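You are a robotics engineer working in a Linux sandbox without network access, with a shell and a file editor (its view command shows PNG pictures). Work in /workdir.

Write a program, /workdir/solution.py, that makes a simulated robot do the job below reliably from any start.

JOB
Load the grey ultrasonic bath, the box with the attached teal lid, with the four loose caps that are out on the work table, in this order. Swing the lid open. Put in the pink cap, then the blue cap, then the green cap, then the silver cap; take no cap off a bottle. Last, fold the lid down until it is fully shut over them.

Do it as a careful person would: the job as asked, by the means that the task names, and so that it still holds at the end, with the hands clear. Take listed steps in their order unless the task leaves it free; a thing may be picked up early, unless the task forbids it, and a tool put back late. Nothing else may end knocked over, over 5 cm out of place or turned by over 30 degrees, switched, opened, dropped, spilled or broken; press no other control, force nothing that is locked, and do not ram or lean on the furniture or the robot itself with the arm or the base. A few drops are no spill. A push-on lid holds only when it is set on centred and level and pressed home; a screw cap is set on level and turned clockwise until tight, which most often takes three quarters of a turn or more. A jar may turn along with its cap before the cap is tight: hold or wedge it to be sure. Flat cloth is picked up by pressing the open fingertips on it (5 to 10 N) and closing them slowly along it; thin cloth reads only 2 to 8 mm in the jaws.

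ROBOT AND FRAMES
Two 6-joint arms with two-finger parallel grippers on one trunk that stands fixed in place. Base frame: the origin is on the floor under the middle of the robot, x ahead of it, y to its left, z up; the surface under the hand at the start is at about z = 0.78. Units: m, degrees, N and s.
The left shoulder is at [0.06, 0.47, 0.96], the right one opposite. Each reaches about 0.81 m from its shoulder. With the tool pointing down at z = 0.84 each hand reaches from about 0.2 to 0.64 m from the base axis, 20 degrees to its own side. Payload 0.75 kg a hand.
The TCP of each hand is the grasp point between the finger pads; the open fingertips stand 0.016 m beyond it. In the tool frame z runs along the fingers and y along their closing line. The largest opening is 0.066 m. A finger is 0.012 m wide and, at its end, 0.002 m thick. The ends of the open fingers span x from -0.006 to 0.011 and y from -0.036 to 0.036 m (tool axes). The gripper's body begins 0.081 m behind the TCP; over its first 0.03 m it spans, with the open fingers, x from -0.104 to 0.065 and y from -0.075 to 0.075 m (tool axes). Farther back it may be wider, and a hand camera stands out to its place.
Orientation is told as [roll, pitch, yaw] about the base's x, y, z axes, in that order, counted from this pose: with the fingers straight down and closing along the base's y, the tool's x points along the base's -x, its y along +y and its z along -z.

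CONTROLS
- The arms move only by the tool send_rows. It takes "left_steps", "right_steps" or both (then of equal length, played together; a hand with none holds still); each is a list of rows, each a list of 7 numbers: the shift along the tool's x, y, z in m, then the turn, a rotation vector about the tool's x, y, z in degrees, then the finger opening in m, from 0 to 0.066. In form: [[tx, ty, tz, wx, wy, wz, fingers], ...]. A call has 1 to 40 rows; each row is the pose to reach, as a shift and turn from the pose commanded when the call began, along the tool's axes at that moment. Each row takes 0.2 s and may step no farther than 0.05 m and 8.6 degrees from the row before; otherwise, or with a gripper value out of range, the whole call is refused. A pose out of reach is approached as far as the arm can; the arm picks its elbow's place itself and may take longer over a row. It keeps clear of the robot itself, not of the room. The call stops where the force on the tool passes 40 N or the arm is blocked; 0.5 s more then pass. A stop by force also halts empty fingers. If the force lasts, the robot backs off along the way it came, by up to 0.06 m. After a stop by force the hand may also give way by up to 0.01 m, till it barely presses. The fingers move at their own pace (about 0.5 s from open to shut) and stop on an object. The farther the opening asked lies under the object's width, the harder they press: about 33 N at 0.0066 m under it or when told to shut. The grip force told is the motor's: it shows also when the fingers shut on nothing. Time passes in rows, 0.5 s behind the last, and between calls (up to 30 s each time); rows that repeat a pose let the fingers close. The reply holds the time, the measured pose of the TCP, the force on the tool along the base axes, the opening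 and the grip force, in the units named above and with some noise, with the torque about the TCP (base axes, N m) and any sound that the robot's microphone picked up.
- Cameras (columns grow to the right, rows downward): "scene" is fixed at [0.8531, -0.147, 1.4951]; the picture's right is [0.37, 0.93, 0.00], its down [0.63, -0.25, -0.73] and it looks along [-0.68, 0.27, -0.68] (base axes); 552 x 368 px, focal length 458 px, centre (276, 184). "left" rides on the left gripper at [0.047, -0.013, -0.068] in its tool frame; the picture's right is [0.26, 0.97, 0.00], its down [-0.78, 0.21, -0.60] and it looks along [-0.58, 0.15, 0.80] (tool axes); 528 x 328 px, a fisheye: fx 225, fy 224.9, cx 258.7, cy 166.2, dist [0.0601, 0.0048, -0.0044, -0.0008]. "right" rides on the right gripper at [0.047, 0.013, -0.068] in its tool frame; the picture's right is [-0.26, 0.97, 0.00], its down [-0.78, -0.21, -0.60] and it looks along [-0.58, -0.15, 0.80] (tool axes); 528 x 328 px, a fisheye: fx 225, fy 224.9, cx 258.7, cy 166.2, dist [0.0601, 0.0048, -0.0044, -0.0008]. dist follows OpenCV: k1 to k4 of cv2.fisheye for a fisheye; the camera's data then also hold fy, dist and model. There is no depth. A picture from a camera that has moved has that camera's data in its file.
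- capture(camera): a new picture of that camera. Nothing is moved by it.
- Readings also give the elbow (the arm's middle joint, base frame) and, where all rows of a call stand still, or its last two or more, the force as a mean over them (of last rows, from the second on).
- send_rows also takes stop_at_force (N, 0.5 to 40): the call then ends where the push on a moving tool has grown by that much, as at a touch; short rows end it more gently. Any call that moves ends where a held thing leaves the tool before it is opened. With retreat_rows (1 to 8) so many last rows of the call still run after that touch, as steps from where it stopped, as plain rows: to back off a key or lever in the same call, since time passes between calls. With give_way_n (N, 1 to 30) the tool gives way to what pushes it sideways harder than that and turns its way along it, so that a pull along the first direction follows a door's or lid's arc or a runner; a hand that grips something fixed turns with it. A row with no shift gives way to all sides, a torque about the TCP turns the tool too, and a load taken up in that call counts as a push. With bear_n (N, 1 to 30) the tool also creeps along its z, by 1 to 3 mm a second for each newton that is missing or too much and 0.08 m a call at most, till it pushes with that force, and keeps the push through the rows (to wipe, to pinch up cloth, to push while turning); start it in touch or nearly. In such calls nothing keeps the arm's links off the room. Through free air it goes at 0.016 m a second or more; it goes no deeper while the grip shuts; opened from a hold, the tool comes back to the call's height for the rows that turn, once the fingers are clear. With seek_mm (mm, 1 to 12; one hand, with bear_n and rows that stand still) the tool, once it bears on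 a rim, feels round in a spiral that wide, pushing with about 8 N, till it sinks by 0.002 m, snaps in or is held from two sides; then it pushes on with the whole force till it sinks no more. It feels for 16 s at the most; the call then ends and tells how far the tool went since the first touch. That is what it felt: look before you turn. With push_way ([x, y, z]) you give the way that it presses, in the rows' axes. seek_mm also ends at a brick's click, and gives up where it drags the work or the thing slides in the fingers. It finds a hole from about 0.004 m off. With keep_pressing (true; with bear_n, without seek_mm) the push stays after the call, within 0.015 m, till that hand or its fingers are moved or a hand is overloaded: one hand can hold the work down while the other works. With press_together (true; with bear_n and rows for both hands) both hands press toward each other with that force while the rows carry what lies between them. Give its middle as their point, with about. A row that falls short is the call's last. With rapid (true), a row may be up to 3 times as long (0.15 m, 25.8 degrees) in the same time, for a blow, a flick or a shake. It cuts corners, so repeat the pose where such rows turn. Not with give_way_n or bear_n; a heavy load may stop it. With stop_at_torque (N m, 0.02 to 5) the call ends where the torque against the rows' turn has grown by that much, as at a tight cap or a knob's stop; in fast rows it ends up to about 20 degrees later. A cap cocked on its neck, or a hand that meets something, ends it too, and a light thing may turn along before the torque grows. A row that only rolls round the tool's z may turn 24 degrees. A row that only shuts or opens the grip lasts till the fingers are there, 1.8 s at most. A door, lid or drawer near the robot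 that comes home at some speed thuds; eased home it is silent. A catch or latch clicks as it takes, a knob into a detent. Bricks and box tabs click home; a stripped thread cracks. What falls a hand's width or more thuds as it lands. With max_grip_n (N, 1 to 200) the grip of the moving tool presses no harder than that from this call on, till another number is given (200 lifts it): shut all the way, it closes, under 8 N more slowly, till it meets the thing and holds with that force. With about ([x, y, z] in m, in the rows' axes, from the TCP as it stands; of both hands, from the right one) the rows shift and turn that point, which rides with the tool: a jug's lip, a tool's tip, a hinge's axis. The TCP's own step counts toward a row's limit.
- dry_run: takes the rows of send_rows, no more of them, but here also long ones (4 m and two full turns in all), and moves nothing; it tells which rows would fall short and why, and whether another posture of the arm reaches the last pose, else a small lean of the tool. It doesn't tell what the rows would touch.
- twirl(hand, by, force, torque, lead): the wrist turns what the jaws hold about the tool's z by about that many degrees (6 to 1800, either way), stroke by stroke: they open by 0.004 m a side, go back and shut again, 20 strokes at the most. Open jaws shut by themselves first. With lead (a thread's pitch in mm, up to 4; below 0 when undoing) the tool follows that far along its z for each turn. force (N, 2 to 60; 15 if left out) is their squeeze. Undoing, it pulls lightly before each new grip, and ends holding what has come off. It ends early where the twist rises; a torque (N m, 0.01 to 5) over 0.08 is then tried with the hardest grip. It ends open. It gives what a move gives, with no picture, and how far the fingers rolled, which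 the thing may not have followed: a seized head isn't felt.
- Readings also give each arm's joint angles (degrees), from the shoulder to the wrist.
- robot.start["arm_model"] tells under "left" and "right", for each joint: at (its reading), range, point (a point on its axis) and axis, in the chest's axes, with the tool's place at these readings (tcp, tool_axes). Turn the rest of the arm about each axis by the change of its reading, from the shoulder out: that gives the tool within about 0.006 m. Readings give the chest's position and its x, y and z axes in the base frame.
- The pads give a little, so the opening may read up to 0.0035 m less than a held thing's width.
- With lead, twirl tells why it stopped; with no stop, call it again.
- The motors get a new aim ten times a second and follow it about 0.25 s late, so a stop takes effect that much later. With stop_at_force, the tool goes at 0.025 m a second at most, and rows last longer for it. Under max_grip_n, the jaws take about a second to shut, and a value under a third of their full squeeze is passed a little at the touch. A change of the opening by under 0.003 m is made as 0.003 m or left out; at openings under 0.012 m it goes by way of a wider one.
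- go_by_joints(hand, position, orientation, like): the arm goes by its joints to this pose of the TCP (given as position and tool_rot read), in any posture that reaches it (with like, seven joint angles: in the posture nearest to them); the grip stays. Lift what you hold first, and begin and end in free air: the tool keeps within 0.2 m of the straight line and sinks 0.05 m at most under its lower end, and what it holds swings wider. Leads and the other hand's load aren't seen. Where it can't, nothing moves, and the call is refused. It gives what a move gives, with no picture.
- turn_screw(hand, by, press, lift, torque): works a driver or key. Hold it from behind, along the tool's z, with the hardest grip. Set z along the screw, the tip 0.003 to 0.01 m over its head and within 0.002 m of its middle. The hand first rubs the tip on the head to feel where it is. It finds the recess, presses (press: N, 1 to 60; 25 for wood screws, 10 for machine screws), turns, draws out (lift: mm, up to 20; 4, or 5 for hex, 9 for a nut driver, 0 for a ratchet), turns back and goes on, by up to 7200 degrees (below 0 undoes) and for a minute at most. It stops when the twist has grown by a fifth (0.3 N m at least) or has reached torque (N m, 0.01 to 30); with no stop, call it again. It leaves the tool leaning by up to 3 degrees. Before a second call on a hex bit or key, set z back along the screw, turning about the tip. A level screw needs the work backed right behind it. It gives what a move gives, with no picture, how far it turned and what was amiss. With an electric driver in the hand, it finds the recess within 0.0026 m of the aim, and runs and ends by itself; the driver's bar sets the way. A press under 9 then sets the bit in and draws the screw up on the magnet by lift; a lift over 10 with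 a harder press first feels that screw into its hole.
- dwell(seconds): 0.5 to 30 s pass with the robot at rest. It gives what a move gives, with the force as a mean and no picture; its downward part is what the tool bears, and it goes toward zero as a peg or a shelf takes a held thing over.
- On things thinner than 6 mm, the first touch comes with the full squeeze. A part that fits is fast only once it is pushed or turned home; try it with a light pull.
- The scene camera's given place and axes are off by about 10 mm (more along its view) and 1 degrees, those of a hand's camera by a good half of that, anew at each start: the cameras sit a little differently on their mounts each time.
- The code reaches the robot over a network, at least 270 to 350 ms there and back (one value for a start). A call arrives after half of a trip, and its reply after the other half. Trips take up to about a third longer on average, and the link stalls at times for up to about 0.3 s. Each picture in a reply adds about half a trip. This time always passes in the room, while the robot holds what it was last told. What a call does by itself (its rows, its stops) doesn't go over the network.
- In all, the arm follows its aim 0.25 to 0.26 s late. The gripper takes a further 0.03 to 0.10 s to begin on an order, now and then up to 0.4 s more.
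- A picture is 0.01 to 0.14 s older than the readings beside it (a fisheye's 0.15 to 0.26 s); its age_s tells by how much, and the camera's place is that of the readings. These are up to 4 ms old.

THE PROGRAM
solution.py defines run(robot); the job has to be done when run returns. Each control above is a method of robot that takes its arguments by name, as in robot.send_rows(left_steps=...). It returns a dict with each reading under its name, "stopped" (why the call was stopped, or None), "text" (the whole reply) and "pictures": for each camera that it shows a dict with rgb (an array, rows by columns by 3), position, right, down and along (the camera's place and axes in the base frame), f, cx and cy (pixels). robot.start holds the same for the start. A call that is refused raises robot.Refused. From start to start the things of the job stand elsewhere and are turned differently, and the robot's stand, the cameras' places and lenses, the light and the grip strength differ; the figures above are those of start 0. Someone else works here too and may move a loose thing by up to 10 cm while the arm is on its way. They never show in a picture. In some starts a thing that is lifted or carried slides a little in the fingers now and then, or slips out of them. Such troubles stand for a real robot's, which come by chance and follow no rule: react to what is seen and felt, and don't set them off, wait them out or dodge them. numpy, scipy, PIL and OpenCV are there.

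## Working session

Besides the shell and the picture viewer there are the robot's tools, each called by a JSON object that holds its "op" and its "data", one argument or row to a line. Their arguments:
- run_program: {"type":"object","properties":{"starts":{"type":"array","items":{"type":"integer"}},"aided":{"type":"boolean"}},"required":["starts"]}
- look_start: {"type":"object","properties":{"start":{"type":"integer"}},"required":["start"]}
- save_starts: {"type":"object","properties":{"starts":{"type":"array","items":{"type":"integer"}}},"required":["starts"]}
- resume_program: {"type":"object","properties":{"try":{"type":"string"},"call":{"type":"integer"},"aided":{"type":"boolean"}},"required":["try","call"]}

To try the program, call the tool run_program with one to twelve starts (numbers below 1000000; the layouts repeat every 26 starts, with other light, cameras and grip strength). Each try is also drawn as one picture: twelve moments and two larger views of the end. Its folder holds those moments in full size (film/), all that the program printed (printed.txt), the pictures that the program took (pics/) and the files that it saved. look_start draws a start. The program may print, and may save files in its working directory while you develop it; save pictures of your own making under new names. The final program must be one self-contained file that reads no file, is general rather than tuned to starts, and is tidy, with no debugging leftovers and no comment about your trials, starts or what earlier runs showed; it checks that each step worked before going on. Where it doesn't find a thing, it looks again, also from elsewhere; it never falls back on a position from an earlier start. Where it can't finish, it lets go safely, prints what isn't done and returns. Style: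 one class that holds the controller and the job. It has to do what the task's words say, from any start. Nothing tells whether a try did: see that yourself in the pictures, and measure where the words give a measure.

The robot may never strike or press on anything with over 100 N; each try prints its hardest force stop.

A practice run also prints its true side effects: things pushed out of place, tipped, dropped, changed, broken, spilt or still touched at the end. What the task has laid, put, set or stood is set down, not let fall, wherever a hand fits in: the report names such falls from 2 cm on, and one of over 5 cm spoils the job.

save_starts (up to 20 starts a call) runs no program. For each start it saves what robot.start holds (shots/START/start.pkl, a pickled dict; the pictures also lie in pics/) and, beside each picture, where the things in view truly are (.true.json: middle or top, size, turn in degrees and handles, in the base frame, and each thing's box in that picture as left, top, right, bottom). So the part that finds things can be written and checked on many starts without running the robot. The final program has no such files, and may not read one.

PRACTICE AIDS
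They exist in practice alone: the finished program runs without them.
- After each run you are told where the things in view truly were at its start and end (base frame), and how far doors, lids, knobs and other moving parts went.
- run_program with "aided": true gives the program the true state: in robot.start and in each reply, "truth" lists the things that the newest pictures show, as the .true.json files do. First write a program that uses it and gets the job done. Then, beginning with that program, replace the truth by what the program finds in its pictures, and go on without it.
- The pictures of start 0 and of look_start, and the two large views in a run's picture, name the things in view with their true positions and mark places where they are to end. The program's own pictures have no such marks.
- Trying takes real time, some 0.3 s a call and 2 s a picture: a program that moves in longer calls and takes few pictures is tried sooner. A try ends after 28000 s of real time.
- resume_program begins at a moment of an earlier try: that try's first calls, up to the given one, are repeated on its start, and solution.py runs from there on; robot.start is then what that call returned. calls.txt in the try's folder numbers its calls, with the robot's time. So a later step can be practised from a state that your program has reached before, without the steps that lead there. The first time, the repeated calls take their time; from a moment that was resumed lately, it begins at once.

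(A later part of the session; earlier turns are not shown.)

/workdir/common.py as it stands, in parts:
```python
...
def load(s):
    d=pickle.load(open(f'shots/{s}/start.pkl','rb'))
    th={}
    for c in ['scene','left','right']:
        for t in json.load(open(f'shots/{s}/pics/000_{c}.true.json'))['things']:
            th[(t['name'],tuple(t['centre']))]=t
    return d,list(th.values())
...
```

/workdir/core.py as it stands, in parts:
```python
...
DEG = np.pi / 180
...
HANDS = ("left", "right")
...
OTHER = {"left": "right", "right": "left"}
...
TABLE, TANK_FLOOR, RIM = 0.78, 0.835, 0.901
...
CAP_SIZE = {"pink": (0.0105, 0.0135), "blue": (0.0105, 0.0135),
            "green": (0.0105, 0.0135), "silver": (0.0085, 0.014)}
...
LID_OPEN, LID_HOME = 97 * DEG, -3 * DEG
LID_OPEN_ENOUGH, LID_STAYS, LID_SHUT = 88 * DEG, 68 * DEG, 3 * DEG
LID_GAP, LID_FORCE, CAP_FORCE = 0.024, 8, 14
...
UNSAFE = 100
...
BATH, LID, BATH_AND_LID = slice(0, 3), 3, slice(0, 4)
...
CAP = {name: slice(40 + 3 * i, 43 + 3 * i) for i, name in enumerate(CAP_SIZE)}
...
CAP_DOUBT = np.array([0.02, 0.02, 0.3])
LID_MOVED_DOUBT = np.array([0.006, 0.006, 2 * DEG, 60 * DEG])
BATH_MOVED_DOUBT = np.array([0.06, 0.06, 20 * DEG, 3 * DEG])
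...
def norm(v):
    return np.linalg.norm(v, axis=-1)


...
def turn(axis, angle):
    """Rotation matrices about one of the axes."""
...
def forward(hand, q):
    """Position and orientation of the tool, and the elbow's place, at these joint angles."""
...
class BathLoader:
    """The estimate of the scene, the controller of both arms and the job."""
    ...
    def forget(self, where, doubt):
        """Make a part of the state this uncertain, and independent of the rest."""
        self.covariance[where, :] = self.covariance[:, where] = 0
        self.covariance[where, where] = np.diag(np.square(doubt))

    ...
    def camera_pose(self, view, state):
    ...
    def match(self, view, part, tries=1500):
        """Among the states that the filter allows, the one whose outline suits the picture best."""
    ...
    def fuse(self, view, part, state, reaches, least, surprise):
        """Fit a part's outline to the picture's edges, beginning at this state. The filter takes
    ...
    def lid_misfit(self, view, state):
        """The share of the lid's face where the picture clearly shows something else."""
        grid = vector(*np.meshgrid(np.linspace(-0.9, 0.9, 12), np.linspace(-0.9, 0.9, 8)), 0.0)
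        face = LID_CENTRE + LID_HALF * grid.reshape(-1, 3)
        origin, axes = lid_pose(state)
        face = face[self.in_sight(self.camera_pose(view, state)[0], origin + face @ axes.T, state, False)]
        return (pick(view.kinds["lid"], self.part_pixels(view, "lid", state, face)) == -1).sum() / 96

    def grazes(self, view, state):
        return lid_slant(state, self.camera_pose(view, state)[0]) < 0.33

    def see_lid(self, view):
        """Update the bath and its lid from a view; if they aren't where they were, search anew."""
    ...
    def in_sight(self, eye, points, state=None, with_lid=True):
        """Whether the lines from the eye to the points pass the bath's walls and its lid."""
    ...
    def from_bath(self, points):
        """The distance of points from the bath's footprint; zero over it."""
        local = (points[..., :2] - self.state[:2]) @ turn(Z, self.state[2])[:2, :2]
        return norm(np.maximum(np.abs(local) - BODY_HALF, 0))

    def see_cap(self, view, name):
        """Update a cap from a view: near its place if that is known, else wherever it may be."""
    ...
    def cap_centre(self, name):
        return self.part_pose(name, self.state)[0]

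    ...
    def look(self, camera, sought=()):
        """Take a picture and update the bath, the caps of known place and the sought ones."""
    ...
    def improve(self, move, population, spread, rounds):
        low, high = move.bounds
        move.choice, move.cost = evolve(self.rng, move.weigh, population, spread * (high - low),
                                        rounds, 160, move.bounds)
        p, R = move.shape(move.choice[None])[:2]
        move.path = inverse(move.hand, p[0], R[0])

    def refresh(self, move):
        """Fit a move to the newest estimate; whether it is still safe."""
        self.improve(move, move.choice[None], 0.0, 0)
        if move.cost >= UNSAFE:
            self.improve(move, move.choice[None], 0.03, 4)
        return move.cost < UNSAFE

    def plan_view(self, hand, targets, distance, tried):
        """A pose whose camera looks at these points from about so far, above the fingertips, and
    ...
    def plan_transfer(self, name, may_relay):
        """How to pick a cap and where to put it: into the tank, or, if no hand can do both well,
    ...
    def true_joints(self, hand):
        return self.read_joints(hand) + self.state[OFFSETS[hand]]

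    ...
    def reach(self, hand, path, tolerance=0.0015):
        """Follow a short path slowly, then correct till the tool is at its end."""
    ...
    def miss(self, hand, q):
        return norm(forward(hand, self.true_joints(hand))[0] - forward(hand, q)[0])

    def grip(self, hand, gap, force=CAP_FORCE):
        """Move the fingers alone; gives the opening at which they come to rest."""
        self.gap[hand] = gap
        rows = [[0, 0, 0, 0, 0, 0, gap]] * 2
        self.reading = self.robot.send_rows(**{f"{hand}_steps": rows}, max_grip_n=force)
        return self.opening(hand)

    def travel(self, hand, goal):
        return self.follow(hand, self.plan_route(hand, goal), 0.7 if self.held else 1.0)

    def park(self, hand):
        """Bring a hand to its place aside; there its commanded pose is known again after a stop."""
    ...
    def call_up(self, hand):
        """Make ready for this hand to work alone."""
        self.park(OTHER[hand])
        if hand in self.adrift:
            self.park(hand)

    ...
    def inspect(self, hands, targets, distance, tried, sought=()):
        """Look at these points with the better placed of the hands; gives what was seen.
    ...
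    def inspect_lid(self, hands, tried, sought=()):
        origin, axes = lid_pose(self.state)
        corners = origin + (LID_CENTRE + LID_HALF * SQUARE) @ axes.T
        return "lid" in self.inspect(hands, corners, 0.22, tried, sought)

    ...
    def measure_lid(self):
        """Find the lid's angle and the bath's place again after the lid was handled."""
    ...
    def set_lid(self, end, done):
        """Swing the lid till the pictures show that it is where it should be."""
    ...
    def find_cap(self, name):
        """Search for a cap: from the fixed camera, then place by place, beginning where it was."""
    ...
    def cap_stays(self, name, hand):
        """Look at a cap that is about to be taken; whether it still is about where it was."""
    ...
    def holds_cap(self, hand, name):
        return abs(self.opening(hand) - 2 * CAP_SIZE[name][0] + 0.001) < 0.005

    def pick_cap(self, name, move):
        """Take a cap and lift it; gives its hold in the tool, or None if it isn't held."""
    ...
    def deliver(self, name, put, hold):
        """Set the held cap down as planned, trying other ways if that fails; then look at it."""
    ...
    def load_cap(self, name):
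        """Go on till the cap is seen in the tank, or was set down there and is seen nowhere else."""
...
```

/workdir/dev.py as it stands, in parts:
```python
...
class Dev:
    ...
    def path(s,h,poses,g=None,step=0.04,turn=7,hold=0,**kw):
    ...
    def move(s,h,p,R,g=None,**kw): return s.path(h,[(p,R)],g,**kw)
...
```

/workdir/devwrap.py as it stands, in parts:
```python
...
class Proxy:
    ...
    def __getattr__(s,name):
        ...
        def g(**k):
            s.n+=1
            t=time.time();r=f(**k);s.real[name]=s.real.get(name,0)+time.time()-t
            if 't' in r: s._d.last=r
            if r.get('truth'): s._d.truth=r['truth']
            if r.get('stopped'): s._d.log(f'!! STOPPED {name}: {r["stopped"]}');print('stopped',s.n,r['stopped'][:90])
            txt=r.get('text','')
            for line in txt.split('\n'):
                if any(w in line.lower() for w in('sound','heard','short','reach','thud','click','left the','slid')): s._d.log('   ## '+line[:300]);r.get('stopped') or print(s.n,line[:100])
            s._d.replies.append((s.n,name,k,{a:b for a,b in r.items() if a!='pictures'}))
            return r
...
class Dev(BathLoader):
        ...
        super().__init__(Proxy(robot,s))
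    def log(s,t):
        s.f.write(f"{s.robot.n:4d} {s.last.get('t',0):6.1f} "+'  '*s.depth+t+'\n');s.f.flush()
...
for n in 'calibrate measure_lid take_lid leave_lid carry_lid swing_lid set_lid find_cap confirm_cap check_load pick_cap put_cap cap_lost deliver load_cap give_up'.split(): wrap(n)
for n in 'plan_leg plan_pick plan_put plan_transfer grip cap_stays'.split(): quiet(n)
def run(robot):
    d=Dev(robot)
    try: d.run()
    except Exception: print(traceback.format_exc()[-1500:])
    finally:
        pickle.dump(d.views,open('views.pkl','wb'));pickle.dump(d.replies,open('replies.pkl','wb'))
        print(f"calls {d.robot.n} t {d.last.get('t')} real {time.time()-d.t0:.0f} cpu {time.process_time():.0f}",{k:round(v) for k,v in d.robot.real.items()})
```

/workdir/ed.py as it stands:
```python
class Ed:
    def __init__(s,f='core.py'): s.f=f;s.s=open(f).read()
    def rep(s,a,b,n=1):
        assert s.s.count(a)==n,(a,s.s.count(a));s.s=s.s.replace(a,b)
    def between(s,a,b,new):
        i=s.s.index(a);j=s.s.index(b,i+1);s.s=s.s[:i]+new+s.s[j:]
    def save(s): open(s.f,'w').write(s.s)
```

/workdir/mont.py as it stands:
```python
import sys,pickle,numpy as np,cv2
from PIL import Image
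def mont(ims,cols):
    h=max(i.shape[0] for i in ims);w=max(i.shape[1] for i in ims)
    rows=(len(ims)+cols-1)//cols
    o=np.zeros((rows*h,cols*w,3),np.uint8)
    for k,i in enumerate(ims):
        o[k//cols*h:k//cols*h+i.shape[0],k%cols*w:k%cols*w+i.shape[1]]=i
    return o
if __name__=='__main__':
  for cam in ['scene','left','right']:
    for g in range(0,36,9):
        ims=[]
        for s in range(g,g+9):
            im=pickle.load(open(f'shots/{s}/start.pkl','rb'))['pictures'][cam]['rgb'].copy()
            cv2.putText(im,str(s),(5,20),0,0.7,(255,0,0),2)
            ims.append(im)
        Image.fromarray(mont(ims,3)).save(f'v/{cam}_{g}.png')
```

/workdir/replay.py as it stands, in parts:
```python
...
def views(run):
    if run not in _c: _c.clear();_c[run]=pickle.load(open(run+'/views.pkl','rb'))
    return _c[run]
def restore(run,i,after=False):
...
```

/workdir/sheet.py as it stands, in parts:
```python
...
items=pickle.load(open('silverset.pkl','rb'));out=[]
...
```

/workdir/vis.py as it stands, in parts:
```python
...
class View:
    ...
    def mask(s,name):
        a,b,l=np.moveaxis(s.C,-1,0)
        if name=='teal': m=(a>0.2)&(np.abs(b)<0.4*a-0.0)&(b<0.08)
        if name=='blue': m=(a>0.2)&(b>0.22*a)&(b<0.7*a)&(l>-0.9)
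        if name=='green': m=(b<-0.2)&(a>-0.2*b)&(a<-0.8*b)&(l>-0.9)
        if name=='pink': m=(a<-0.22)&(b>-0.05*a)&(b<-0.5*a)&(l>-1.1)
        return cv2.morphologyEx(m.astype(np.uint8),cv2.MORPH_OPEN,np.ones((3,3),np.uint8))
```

View /workdir/v/a.png

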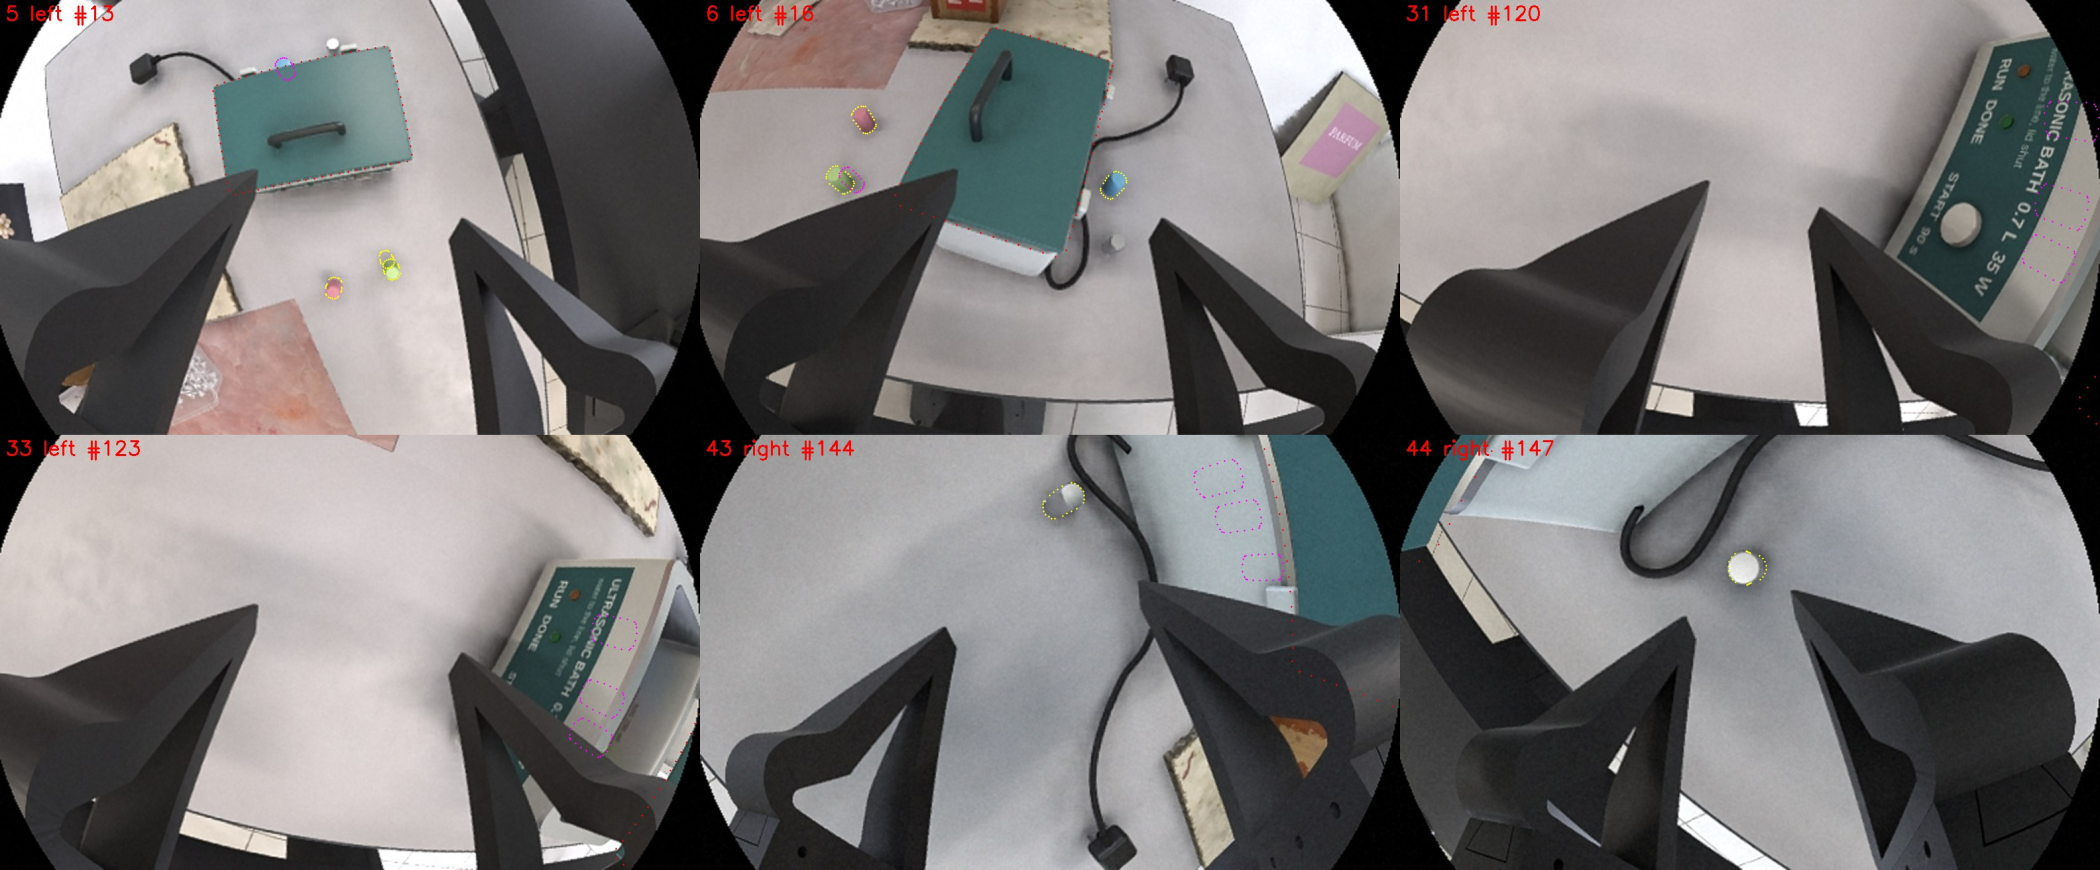

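```bash
cd /workdir && python3 - <<'E'
from ed import Ed
e=Ed()
# dark mirror top
e.rep('''def classify(colours, valid):''','''def small_blots(mask):
    """The parts of a mask that are small and compact."""
    _, labels, stats, _ = cv2.connectedComponentsWithStats(mask.astype(np.uint8))
    width, height, area = stats[:, 2:].T
    return ((np.maximum(width, height) < 70) & (area > 0.5 * width * height))[labels]


def classify(colours, valid):''')
e.rep('''    """For each part, an image: 1 where it has the part's colour, -1 where not, 0 if unsure."""''',
'''    """For each part, an image: 1 where it has the part's colour, -1 where not, 0 if unsure.
    The silver cap is a mirror: it is as grey as the table, but for dark blots."""''')
e.rep('''"silver": (np.hypot(a, b) < 0.12) & (light > -1.0),''','''"silver": np.where(light > -1.0, np.hypot(a, b) < 0.12, small_blots(light <= -1.0)),''')
# not on another cap
e.rep('''        keep = self.in_sight(eye, centres) & ((self.from_bath(centres) == 0) == (rest.floor == TANK_FLOOR))
''','''        keep = self.in_sight(eye, centres)
        keep &= (self.from_bath(centres) == 0) == (rest.floor == TANK_FLOOR)
        if name == "silver":
            for other in self.other_caps(name, rest.floor):
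                keep &= norm(centres - other) > 0.018
''')
e.rep('''    def capture(self, camera):''','''    def other_caps(self, name, floor):
        return [self.cap_centre(other) for other, cap in self.caps.items()
                if cap.known and cap.floor == floor and other != name]

    def capture(self, camera):''')
e.rep('''        others = [self.cap_centre(other) for other, cap in self.caps.items()
                  if cap.known and cap.floor == floor and other != name]
''','''        others = self.other_caps(name, floor)
''')
# lying prior
e.rep('''                    options.append((score + 0.1 * familiar, score, place, rest))
        _, score, place, rest = max(options, key=lambda option: option[0], default=(0, 0, None, None))
        self.score = score
''','''                    liking = 0.1 * familiar - 0.15 * (lying and name not in self.touched)
                    options.append((score + liking, score, place, rest))
        if not options:
            return False
        place, rest = max(options, key=lambda option: option[0])[2:]
        score = max(option[1] for option in options if norm((option[2] - place)[:2]) < 0.02)
        self.score = score
''')
e.rep('''        self.over_tank = set()
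''','''        self.touched = set()
        self.over_tank = set()
        self.failed_picks = []
''')
# shun failed picks
e.rep('''                extra += ((lean - best_lean) / (15 * DEG)) ** 2
''','''                extra += ((lean - best_lean) / (15 * DEG)) ** 2
            for failed in self.failed_picks:
                extra += 6 * np.exp(2 * ((R * failed).sum((1, 2)) - 3))
''')
e.between('    def cap_stays(self','    def holds_cap','''    def cap_stays(self, name, hand, must_see):
        """Look at a cap that is about to be taken; whether it still is about where it was."""
        before, lying = self.cap_centre(name), self.caps[name].lying
        if name not in self.look(hand):
            self.caps[name].known = False
            self.caps[name].known = name in self.look(hand, [name]) or not must_see
        cap = self.caps[name]
        return cap.known and cap.lying == lying and norm(self.cap_centre(name) - before) < 0.012

''')
e.rep('self.travel(hand, move.path[0]) and self.cap_stays(name, hand))','self.travel(hand, move.path[0]) and self.cap_stays(name, hand, True))')
e.rep('''                 and self.cap_stays(name, hand) and self.refresh(move) and self.reach(hand, move.path[-1:]))
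''','''                 and self.cap_stays(name, hand, False) and self.refresh(move)
                 and self.reach(hand, move.path[-1:]))
''')
e.rep('''        self.improve(move, move.choice[None], 0.03, 3)
''','''        self.improve(move, move.choice[None], 0.03, 3)
        self.touched.add(name)
''')
e.between('    def load_cap(self','    def check_load','''    def load_cap(self, name):
        """Go on till the cap is seen in the tank, or was set down there and is seen nowhere else."""
        relays, self.failed_picks = 0, []
        for attempts_left in range(12, -1, -1):
            found = self.caps[name].known or self.find_cap(name)
            if self.caps[name].floor == TANK_FLOOR:
                return
            if not found:
                raise RuntimeError(f"the {name} cap was not found")
            if not attempts_left:
                raise RuntimeError(f"the {name} cap could not be brought into the tank")
            for hand in HANDS:
                self.park(hand)
            plan = self.plan_transfer(name, relays < 3)
            if plan is None:
                self.caps[name].known = False
                continue
            take, put = plan
            hold = self.pick_cap(name, take)
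            if hold is None:
                self.failed_picks.append(forward(take.hand, take.path[-1])[1])
            else:
                relays += put.floor == TABLE
                self.deliver(name, put, hold)

''')
# routes
e.rep('''            crowding = (np.maximum(0.04 - free, 0) / 0.01) ** 2
            return (crowding.sum(2).mean(1) + crowding.max((1, 2)) + norm(rows) + 1000 * beyond
                    + UNSAFE * (free[:, 2:-2].min((1, 2)) < 0.005))
''','''            crowding = (np.maximum(0.04 - free, 0) / 0.01) ** 2
            stretch = (np.maximum(50 * DEG - read[..., 2], 0) / (8 * DEG)) ** 2
            height = np.maximum(forward(hand, path)[0][..., Z] - max(0.99, *ends), 0) / 0.05
            return (crowding.sum(2).mean(1) + crowding.max((1, 2)) + norm(rows) + 1000 * beyond
                    + stretch.mean(1) + bool(self.held) * height.max(1)
                    + UNSAFE * (free[:, 2:-2].min((1, 2)) < 0.005))
''')
e.rep('''        """Joint angles that lead through free air from where the arm is to the goal."""
        start = self.true_joints(hand)
''','''        """Joint angles that lead through free air from where the arm is to the goal, with the
        elbow bent and a load kept low."""
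        start = self.true_joints(hand)
        ends = forward(hand, np.array([start, goal]))[0][:, Z]
''')
# squarer views
e.rep('''                extra += 150 * np.maximum(0.72 - np.abs(R @ sight @ face), 0) ** 2''','''                extra += 150 * np.maximum(squareness - np.abs(R @ sight @ face), 0) ** 2''')
e.rep('''        sight = np.array([-np.sin(18 * DEG), 0, np.cos(18 * DEG)])
''','''        sight = np.array([-np.sin(18 * DEG), 0, np.cos(18 * DEG)])
        squareness = 0.72 if targets[:, Z].max() > RIM else 0.95
''')
e.rep('''        steps = [("find the bath", self.calibrate),
''','''        steps = [("find the bath", self.calibrate),
                 ("find the caps", self.survey),
''')
e.rep('''    def confirm_cap(self, name):''','''    def survey(self):
        """Find the caps that haven't been seen yet, so that the arms keep clear of them."""
        for name in CAP_SIZE:
            if not self.caps[name].known:
                self.state[CAP[name]][:2] = self.state[:2]
                self.find_cap(name)

    def confirm_cap(self, name):''')
e.save()
E
python3 sheet.py
```

```text
161 [0.   0.   0.   0.   0.   0.   0.   0.   0.   0.   0.02 0.03 0.05 0.06 0.08 0.1  0.1  0.11 0.12 0.13 0.18 0.22 0.23 0.26 0.27 0.27 0.28 0.31 0.31 0.32 0.36 0.36 0.39 0.4  0.4  0.41 0.41 0.41 0.42 0.42 0.42 0.43 0.44
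 0.44 0.45 0.45 0.45 0.46 0.46 0.47 0.47 0.47 0.47 0.48 0.48 0.48 0.49 0.49 0.49 0.5  0.5  0.51 0.51 0.51 0.51 0.52 0.52 0.52 0.53 0.53 0.54 0.54 0.55 0.55 0.56 0.56 0.56 0.56 0.56 0.56 0.57 0.57 0.57 0.57 0.57 0.57
 0.57 0.58 0.58 0.58 0.59 0.59 0.59 0.59 0.6  0.6  0.6  0.6  0.6  0.61 0.61 0.61 0.61 0.62 0.62 0.62 0.62 0.62 0.62 0.62 0.62 0.62 0.62 0.63 0.63 0.63 0.63 0.65 0.65 0.65 0.66 0.67 0.67 0.68 0.69 0.69 0.69 0.69 0.69
 0.7  0.71 0.72 0.73 0.73 0.76 0.76 0.77 0.8  0.8  0.82 0.82 0.83 0.86 0.86 0.86 0.88 0.89 0.91 0.91 0.92 0.92 0.92 0.92 0.92 0.93 0.93 0.93 0.95 0.95 0.96 0.97]
```

```bash
cd /workdir && python3 - <<'E'
from ed import Ed
e=Ed()
e.rep('''        squareness = 0.72 if targets[:, Z].max() > RIM else 0.95
''','')
e.rep('def plan_view(self, hand, targets, distance, tried):','def plan_view(self, hand, targets, distance, tried, squareness):')
e.rep('def inspect(self, hands, targets, distance, tried, sought=()):','def inspect(self, hands, targets, distance, tried, sought=(), squareness=0.95):')
e.rep('self.plan_view(hand, targets, distance, tried) for','self.plan_view(hand, targets, distance, tried, squareness) for')
e.rep('self.inspect(hands, corners, 0.22, tried, sought)','self.inspect(hands, corners, 0.22, tried, sought, 0.72)')
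e.save()
E
cat > wide.py <<'E'
from replay import *
items=pickle.load(open('silverset.pkl','rb'));k=int(sys.argv[1]);runs=sorted({it['run'] for it in items})[k::2]
for it in items:
    if it['run'] not in runs: continue
    L,v=restore(it['run'],it['i'],True);L.caps['silver'].known=False;L.score=0
    if not it['pre']: L.touched.add('silver');L.over_tank.add('silver')
    eye=L.camera_pose(v,L.state)[0]
    r=L.see_cap(v,'silver')
    if r:
        c=L.caps['silver'];p=L.state[CAP['silver']][:2]
        hit=it['place'] is not None and c.floor==it['floor'] and norm(p-it['place'])<(0.03 if it['i']<16 else 0.016)
        print('HIT' if hit else 'FALSE',it['run'],it['i'],'pre' if it['pre'] else 'held' if it['place'] is None else 'post','L' if c.lying else 'U','T' if c.floor>TABLE else '-',round(L.score,2),p,round(norm(eye-L.cap_centre('silver')),2),flush=True)
E
export OMP_NUM_THREADS=1 OPENBLAS_NUM_THREADS=1; (python3 wide.py 0 > w0.txt & python3 wide.py 1 > w1.txt; wait); cat w0.txt w1.txt | grep FALSE; cat w0.txt w1.txt | grep HIT | awk '{print $4,$5,$6}' | sort | uniq -c
```

```text
FALSE runs/016_start19 21 pre U - 0.52 [0.417 0.078] 0.26
FALSE runs/016_start23 5 pre U - 0.53 [0.409 0.148] 0.39
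FALSE runs/016_start23 7 pre U - 0.55 [0.413 0.134] 0.28
FALSE runs/016_start22 9 pre U - 0.53 [0.487 0.089] 0.25
FALSE runs/016_start22 22 pre U - 0.54 [0.413 0.082] 0.29
     13 post U -
     29 post U T
    247 pre U -
```

```bash
cd /workdir && python3 - <<'E'
from ed import Ed
e=Ed()
e.rep("keep &= norm(centres - other) > 0.018","keep &= norm(centres - other) > (0.035 if rest.floor == TABLE else 0.016)")
e.save()
E
python3 - <<'E'
from replay import *
for run,i in [('runs/016_start19',21),('runs/016_start23',5),('runs/016_start23',7),('runs/016_start22',9),('runs/016_start22',22)]:
    L,v=restore(run,i,True);L.caps['silver'].known=False;L.score=0
    print(L.see_cap(v,'silver'),L.score,L.state[40:].reshape(4,3)[:,:2].ravel(),[c.known for c in L.caps.values()])
E
```

```text
False 0.25173379860266365 [ 0.494  0.097  0.452 -0.201  0.413  0.098  0.383 -0.202] [False, True, True, False]
False 0.3715314160525337 [ 0.485  0.163  0.444 -0.135  0.405  0.164  0.407  0.149] [True, True, True, False]
False 0.29159681597843 [ 0.489  0.153  0.45  -0.145  0.409  0.152  0.412  0.136] [True, True, True, False]
False 0.33040893957259576 [ 0.482  0.105  0.443 -0.194  0.403  0.105  0.     0.   ] [True, True, True, False]
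False 0.32672877165551323 [ 0.439 -0.061  0.45  -0.193  0.407  0.108  0.38  -0.195] [True, True, True, False]
```

```bash
cd /workdir && cat > misfit.py <<'E'
from replay import *
k=int(sys.argv[1])
for run in sorted(glob.glob('runs/01[456]_*'))[k::2]:
    out=[]
    for i,d in enumerate(views(run)):
        if 'after' not in d: continue
        L,v=restore(run,i,True)
        m=L.lid_misfit(v,L.state)
        if m>0.1: out.append(f"{i}{d['camera'][0]}{'g' if L.grazes(v,L.state) else ''}:{m:.2f}")
    print(run[9:],' '.join(out),flush=True)
E
export OMP_NUM_THREADS=1 OPENBLAS_NUM_THREADS=1; (python3 misfit.py 0 > w0.txt & python3 misfit.py 1 > w1.txt; wait); cat w0.txt w1.txt; head -c 600 runs/016_start22/printed.txt
```

```text
start12 
start24 6lg:0.33 9lg:0.58 11lg:0.45 12lg:0.48 13lg:0.45 18r:0.10 22lg:0.74 38r:0.11
start1 
start11 36rg:0.36 37rg:0.53
start14 
start4 16sg:0.10 25r:0.23 26r:0.21
start6 
start8 10r:0.17 41r:0.12
start1040 
start17 13r:0.11 16s:0.22 19l:0.14 33r:0.26
start19 11r:0.10
start21 16sg:0.39 29l:0.10
start23 13r:0.10
start5033 
start2 
start3 16sg:0.45
start10 13r:0.21 17rg:0.59 40rg:0.48
start13 22r:0.11 25r:0.19
start15 
start5 16sg:0.84
start7 
start9 
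start16 30l:0.28
start18 13r:0.19
start20 
start22 34sg:0.12 90r:0.14
start25 
start77777 25rg:0.12
Stopped: the silver cap could not be brought into the tank. Not done: put in the silver cap, check the load, shut the lid, clear the hands.
calls 251 t 665.0 real 1027 cpu 128 {'go_by_joints': 6, 'send_rows': 738, 'capture': 147}
```

```bash
cd /workdir && python3 - <<'E'
from ed import Ed
e=Ed()
e.rep('''        self.seen = {"lid"} if self.see_lid(view) else set()
''','''        self.seen = {"lid"} if self.see_lid(view) else set()
        self.lid_gone = not (self.seen or self.grazes(view, self.state)
                             or self.lid_misfit(view, self.state) < 0.45)
''')
e.rep('''        self.seen = set()
''','''        self.seen = set()
        self.lid_gone = False
''')
e.rep('''        before = self.covariance.copy()
        for doubt in (LID_MOVED_DOUBT, BATH_MOVED_DOUBT):
            self.forget(BATH_AND_LID, doubt)
            if self.fuse(view, "lid", self.match(view, "lid", 6000), reaches, 0.5, 25):
                return True
        self.covariance = before
        return False
''','''        covariance, place = self.covariance.copy(), self.state[BATH].copy()
        for doubt in (LID_MOVED_DOUBT, BATH_MOVED_DOUBT):
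            self.forget(BATH_AND_LID, doubt)
            if self.fuse(view, "lid", self.match(view, "lid", 6000), reaches, 0.5, 25):
                self.move_load(place)
                return True
        self.covariance = covariance
        return False

    def move_load(self, place):
        """The caps in the tank have come along with the bath from this place."""
        swing = turn(Z, self.state[2] - place[2])[:2, :2]
        for name, cap in self.caps.items():
            if cap.floor == TANK_FLOOR:
                self.state[CAP[name]][:2] = self.state[:2] + swing @ (self.state[CAP[name]][:2] - place[:2])
                self.forget(CAP[name], CAP_DOUBT)
''')
e.between('    def measure_lid(self):','    def lid_moved','''    def measure_lid(self, hands=HANDS):
        """Find the lid's angle and the bath's place again after they have changed."""
        tried = []
        views = "lid" in self.look("scene")
        while views < 3 and len(tried) < 4:
            views += 2 * self.inspect_lid(hands, tried)
        if not views:
            raise RuntimeError("the lid was not seen")

    def bath_stays(self, hand):
        """Look at the bath before reaching for it; whether it still is about where it was."""
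        before = self.state[BATH].copy()
        self.look("scene")
        self.look(hand)
        return not self.lid_gone and norm((self.state[BATH] - before) * [1, 1, 0.1]) < 0.015

''')
e.rep('''        if not self.travel(hand, leg.path[0]):
            return False
        self.look(hand)
        self.grip(hand, LID_GAP)''','''        if not (self.travel(hand, leg.path[0]) and self.bath_stays(hand)):
            return False
        self.grip(hand, LID_GAP)''')
e.rep('''        if not (self.travel(hand, move.path[0]) and self.holds_cap(hand, name)):
            return False
        self.look(hand)
        there = (self.refresh(move) and self.reach(hand, move.path[:3], 0.002)
                 and self.reach(hand, move.path[3:5], 0.002) and self.reach(hand, move.path[5:], 0.002))
''','''        if not (self.travel(hand, move.path[0]) and self.holds_cap(hand, name) and self.bath_stays(hand)):
            return False
        there = (self.refresh(move) and self.reach(hand, move.path[:3], 0.002)
                 and self.reach(hand, move.path[3:5], 0.002)
                 and (self.reach(hand, move.path[5:], 0.002) or self.miss(hand, move.path[5]) < 0.013))
''')
e.rep('''            if attempt:
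                self.call_up(hand)
''','''            if attempt:
                self.measure_lid([OTHER[hand]])
                self.call_up(hand)
''')
e.rep('''            for hand in HANDS:
                self.park(hand)
            plan = self.plan_transfer''','''            self.set_lid(LID_OPEN, lambda angle: angle > LID_STAYS)
            for hand in HANDS:
                self.park(hand)
            plan = self.plan_transfer''')
e.save()
E
python3 -c "import core"; cat runs/016_start22/calls.txt | head -5; grep -n "def deliver" -A22 core.py
```

```text
1 1.9 s go_by_joints
2 3.7 s go_by_joints
3 6.3 s send_rows
4 6.6 s capture
5 8.3 s send_rows
1357:    def deliver(self, name, put, hold):
1358-        """Set the held cap down as planned, trying other ways if that fails; then look at it."""
1359-        hand = put.hand
1360-        taker = put.taker
1361-        for attempt in range(4):
1362-            if not self.holds_cap(hand, name):
1363-                self.cap_lost(hand, name)
1364-                return
1365-            if attempt:
1366-                self.measure_lid([OTHER[hand]])
1367-                self.call_up(hand)
1368-                put = self.plan_put(hand, name, hold, taker if attempt < 3 else hand)
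1369-            if put.cost < UNSAFE and self.put_cap(name, put):
1370-                break
1371-        else:
1372-            raise RuntimeError(f"the {name} cap could not be set down")
1373-        self.grip(hand, WIDE_OPEN)
1374-        self.look(hand)
1375-        self.confirm_cap(name)
1376-
1377-    def load_cap(self, name):
1378-        """Go on till the cap is seen in the tank, or was set down there and is seen nowhere else."""
1379-        relays, self.failed_picks = 0, []
```

```bash
cd /workdir && python3 - <<'E'
from ed import Ed
e=Ed()
e.rep('''            if attempt:
                self.measure_lid([OTHER[hand]])
                self.call_up(hand)
''','''            if attempt:
                if self.lid_gone:
                    self.measure_lid([OTHER[hand]])
                self.call_up(hand)
''')
e.save()
e=Ed('devwrap.py')
e.rep('''            t=time.time();r=f(**k);''','''            t=time.time();r=s._d.meddle(name,f,k) or f(**k);''')
e.rep('''    def log(s,t):''','''    faults=()
    def fault(s,*key):
        for f in s.faults:
            if tuple(f[:len(key)])==key:
                s.faults.remove(f);s.log(f'?? FAULT {f}');return f
    def meddle(s,name,f,k):
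        """Practice only: let go of a load on purpose, to exercise the recovery."""
        if name!='send_rows' or 'max_grip_n' in k: return
        key=next(iter(k));rows=k[key];hand=key[:-6]
        what=s.held[1] if s.held else 'lid' if s.gap[hand]==0 else None
        s.count=s.count+1 if what and what==getattr(s,'what',None) else 0;s.what=what
        F=s.fault('drop',what,s.count)
        if not F: return
        f(**{key:rows[:max(1,int(len(rows)*F[3]))]})
        f(**{key:[[0]*6+[0.034]]*2});r=dict(f(**{key:[[0]*6+[0.0 if s.held else 0.034]]*2}))
        r['stopped']='(practice) the load left the tool';return r
    def log(s,t):''')
e.rep('''def run(robot):
    d=Dev(robot)
''','''_pt,_ps,_pp=Dev.plan_transfer,BathLoader.plan_swing,Dev.plan_put
def plan_transfer(s,name,may):
    F=s.fault('cap',name)
    if F: s.state[CAP[name]][:2]+=F[2:4]
    F=s.fault('bath',name)
    if F:
        b=s.state[BATH].copy();s.state[BATH]+=F[2:5];s.move_load(b)
    return _pt(s,name,may)
def plan_swing(s,end):
    F=s.fault('bath','open' if end>1 else 'shut')
    if F:
        b=s.state[BATH].copy();s.state[BATH]+=F[2:5];s.move_load(b)
    return _ps(s,end)
Dev.plan_transfer=plan_transfer;Dev.plan_swing=plan_swing
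def run(robot):
    d=Dev(robot)
    if os.path.exists('/workdir/faults.txt'):
        for i,line in enumerate(open('/workdir/faults.txt')):
            try: os.mkdir(f'/workdir/faultlock/{i}')
            except FileExistsError: continue
            d.faults=eval(line);print('faults',d.faults);break
''')
e.rep("'plan_leg plan_pick plan_put plan_transfer grip cap_stays'","'plan_leg plan_pick plan_put plan_transfer grip cap_stays bath_stays'")
e.save()
E
rm -rf faultlock; mkdir faultlock; cat > faults.txt <<'E'
[['drop','pink',0,0.6],['drop','silver',0,0.9]]
[['drop','blue',1,0.3],['drop','green',1,0.6]]
[['drop','silver',1,0.5],['cap','pink',0.06,0.05]]
[['drop','pink',1,0.85],['drop','silver',1,0.95],['cap','blue',-0.03,-0.06]]
[['drop','green',2,0.5],['drop','silver',3,0.5],['cap','silver',0.02,-0.015]]
[['drop','lid',0,0.5],['cap','green',-0.08,0.03],['cap','silver',-0.05,-0.07]]
[['bath','open',0.03,0.05,0.0],['drop','blue',0,1.0]]
[['bath','blue',0.02,-0.06,0.1],['drop','silver',1,0.15]]
[['bath','shut',-0.03,0.04,0.0],['drop','pink',1,0.5]]
[['drop','green',1,0.2],['drop','blue',1,0.75]]
E
python3 -c "import devwrap"; ls -ld faultlock; chmod 777 faultlock
```

```text
drwxr-xr-x 2 agent agent 4096 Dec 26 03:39 faultlock
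```

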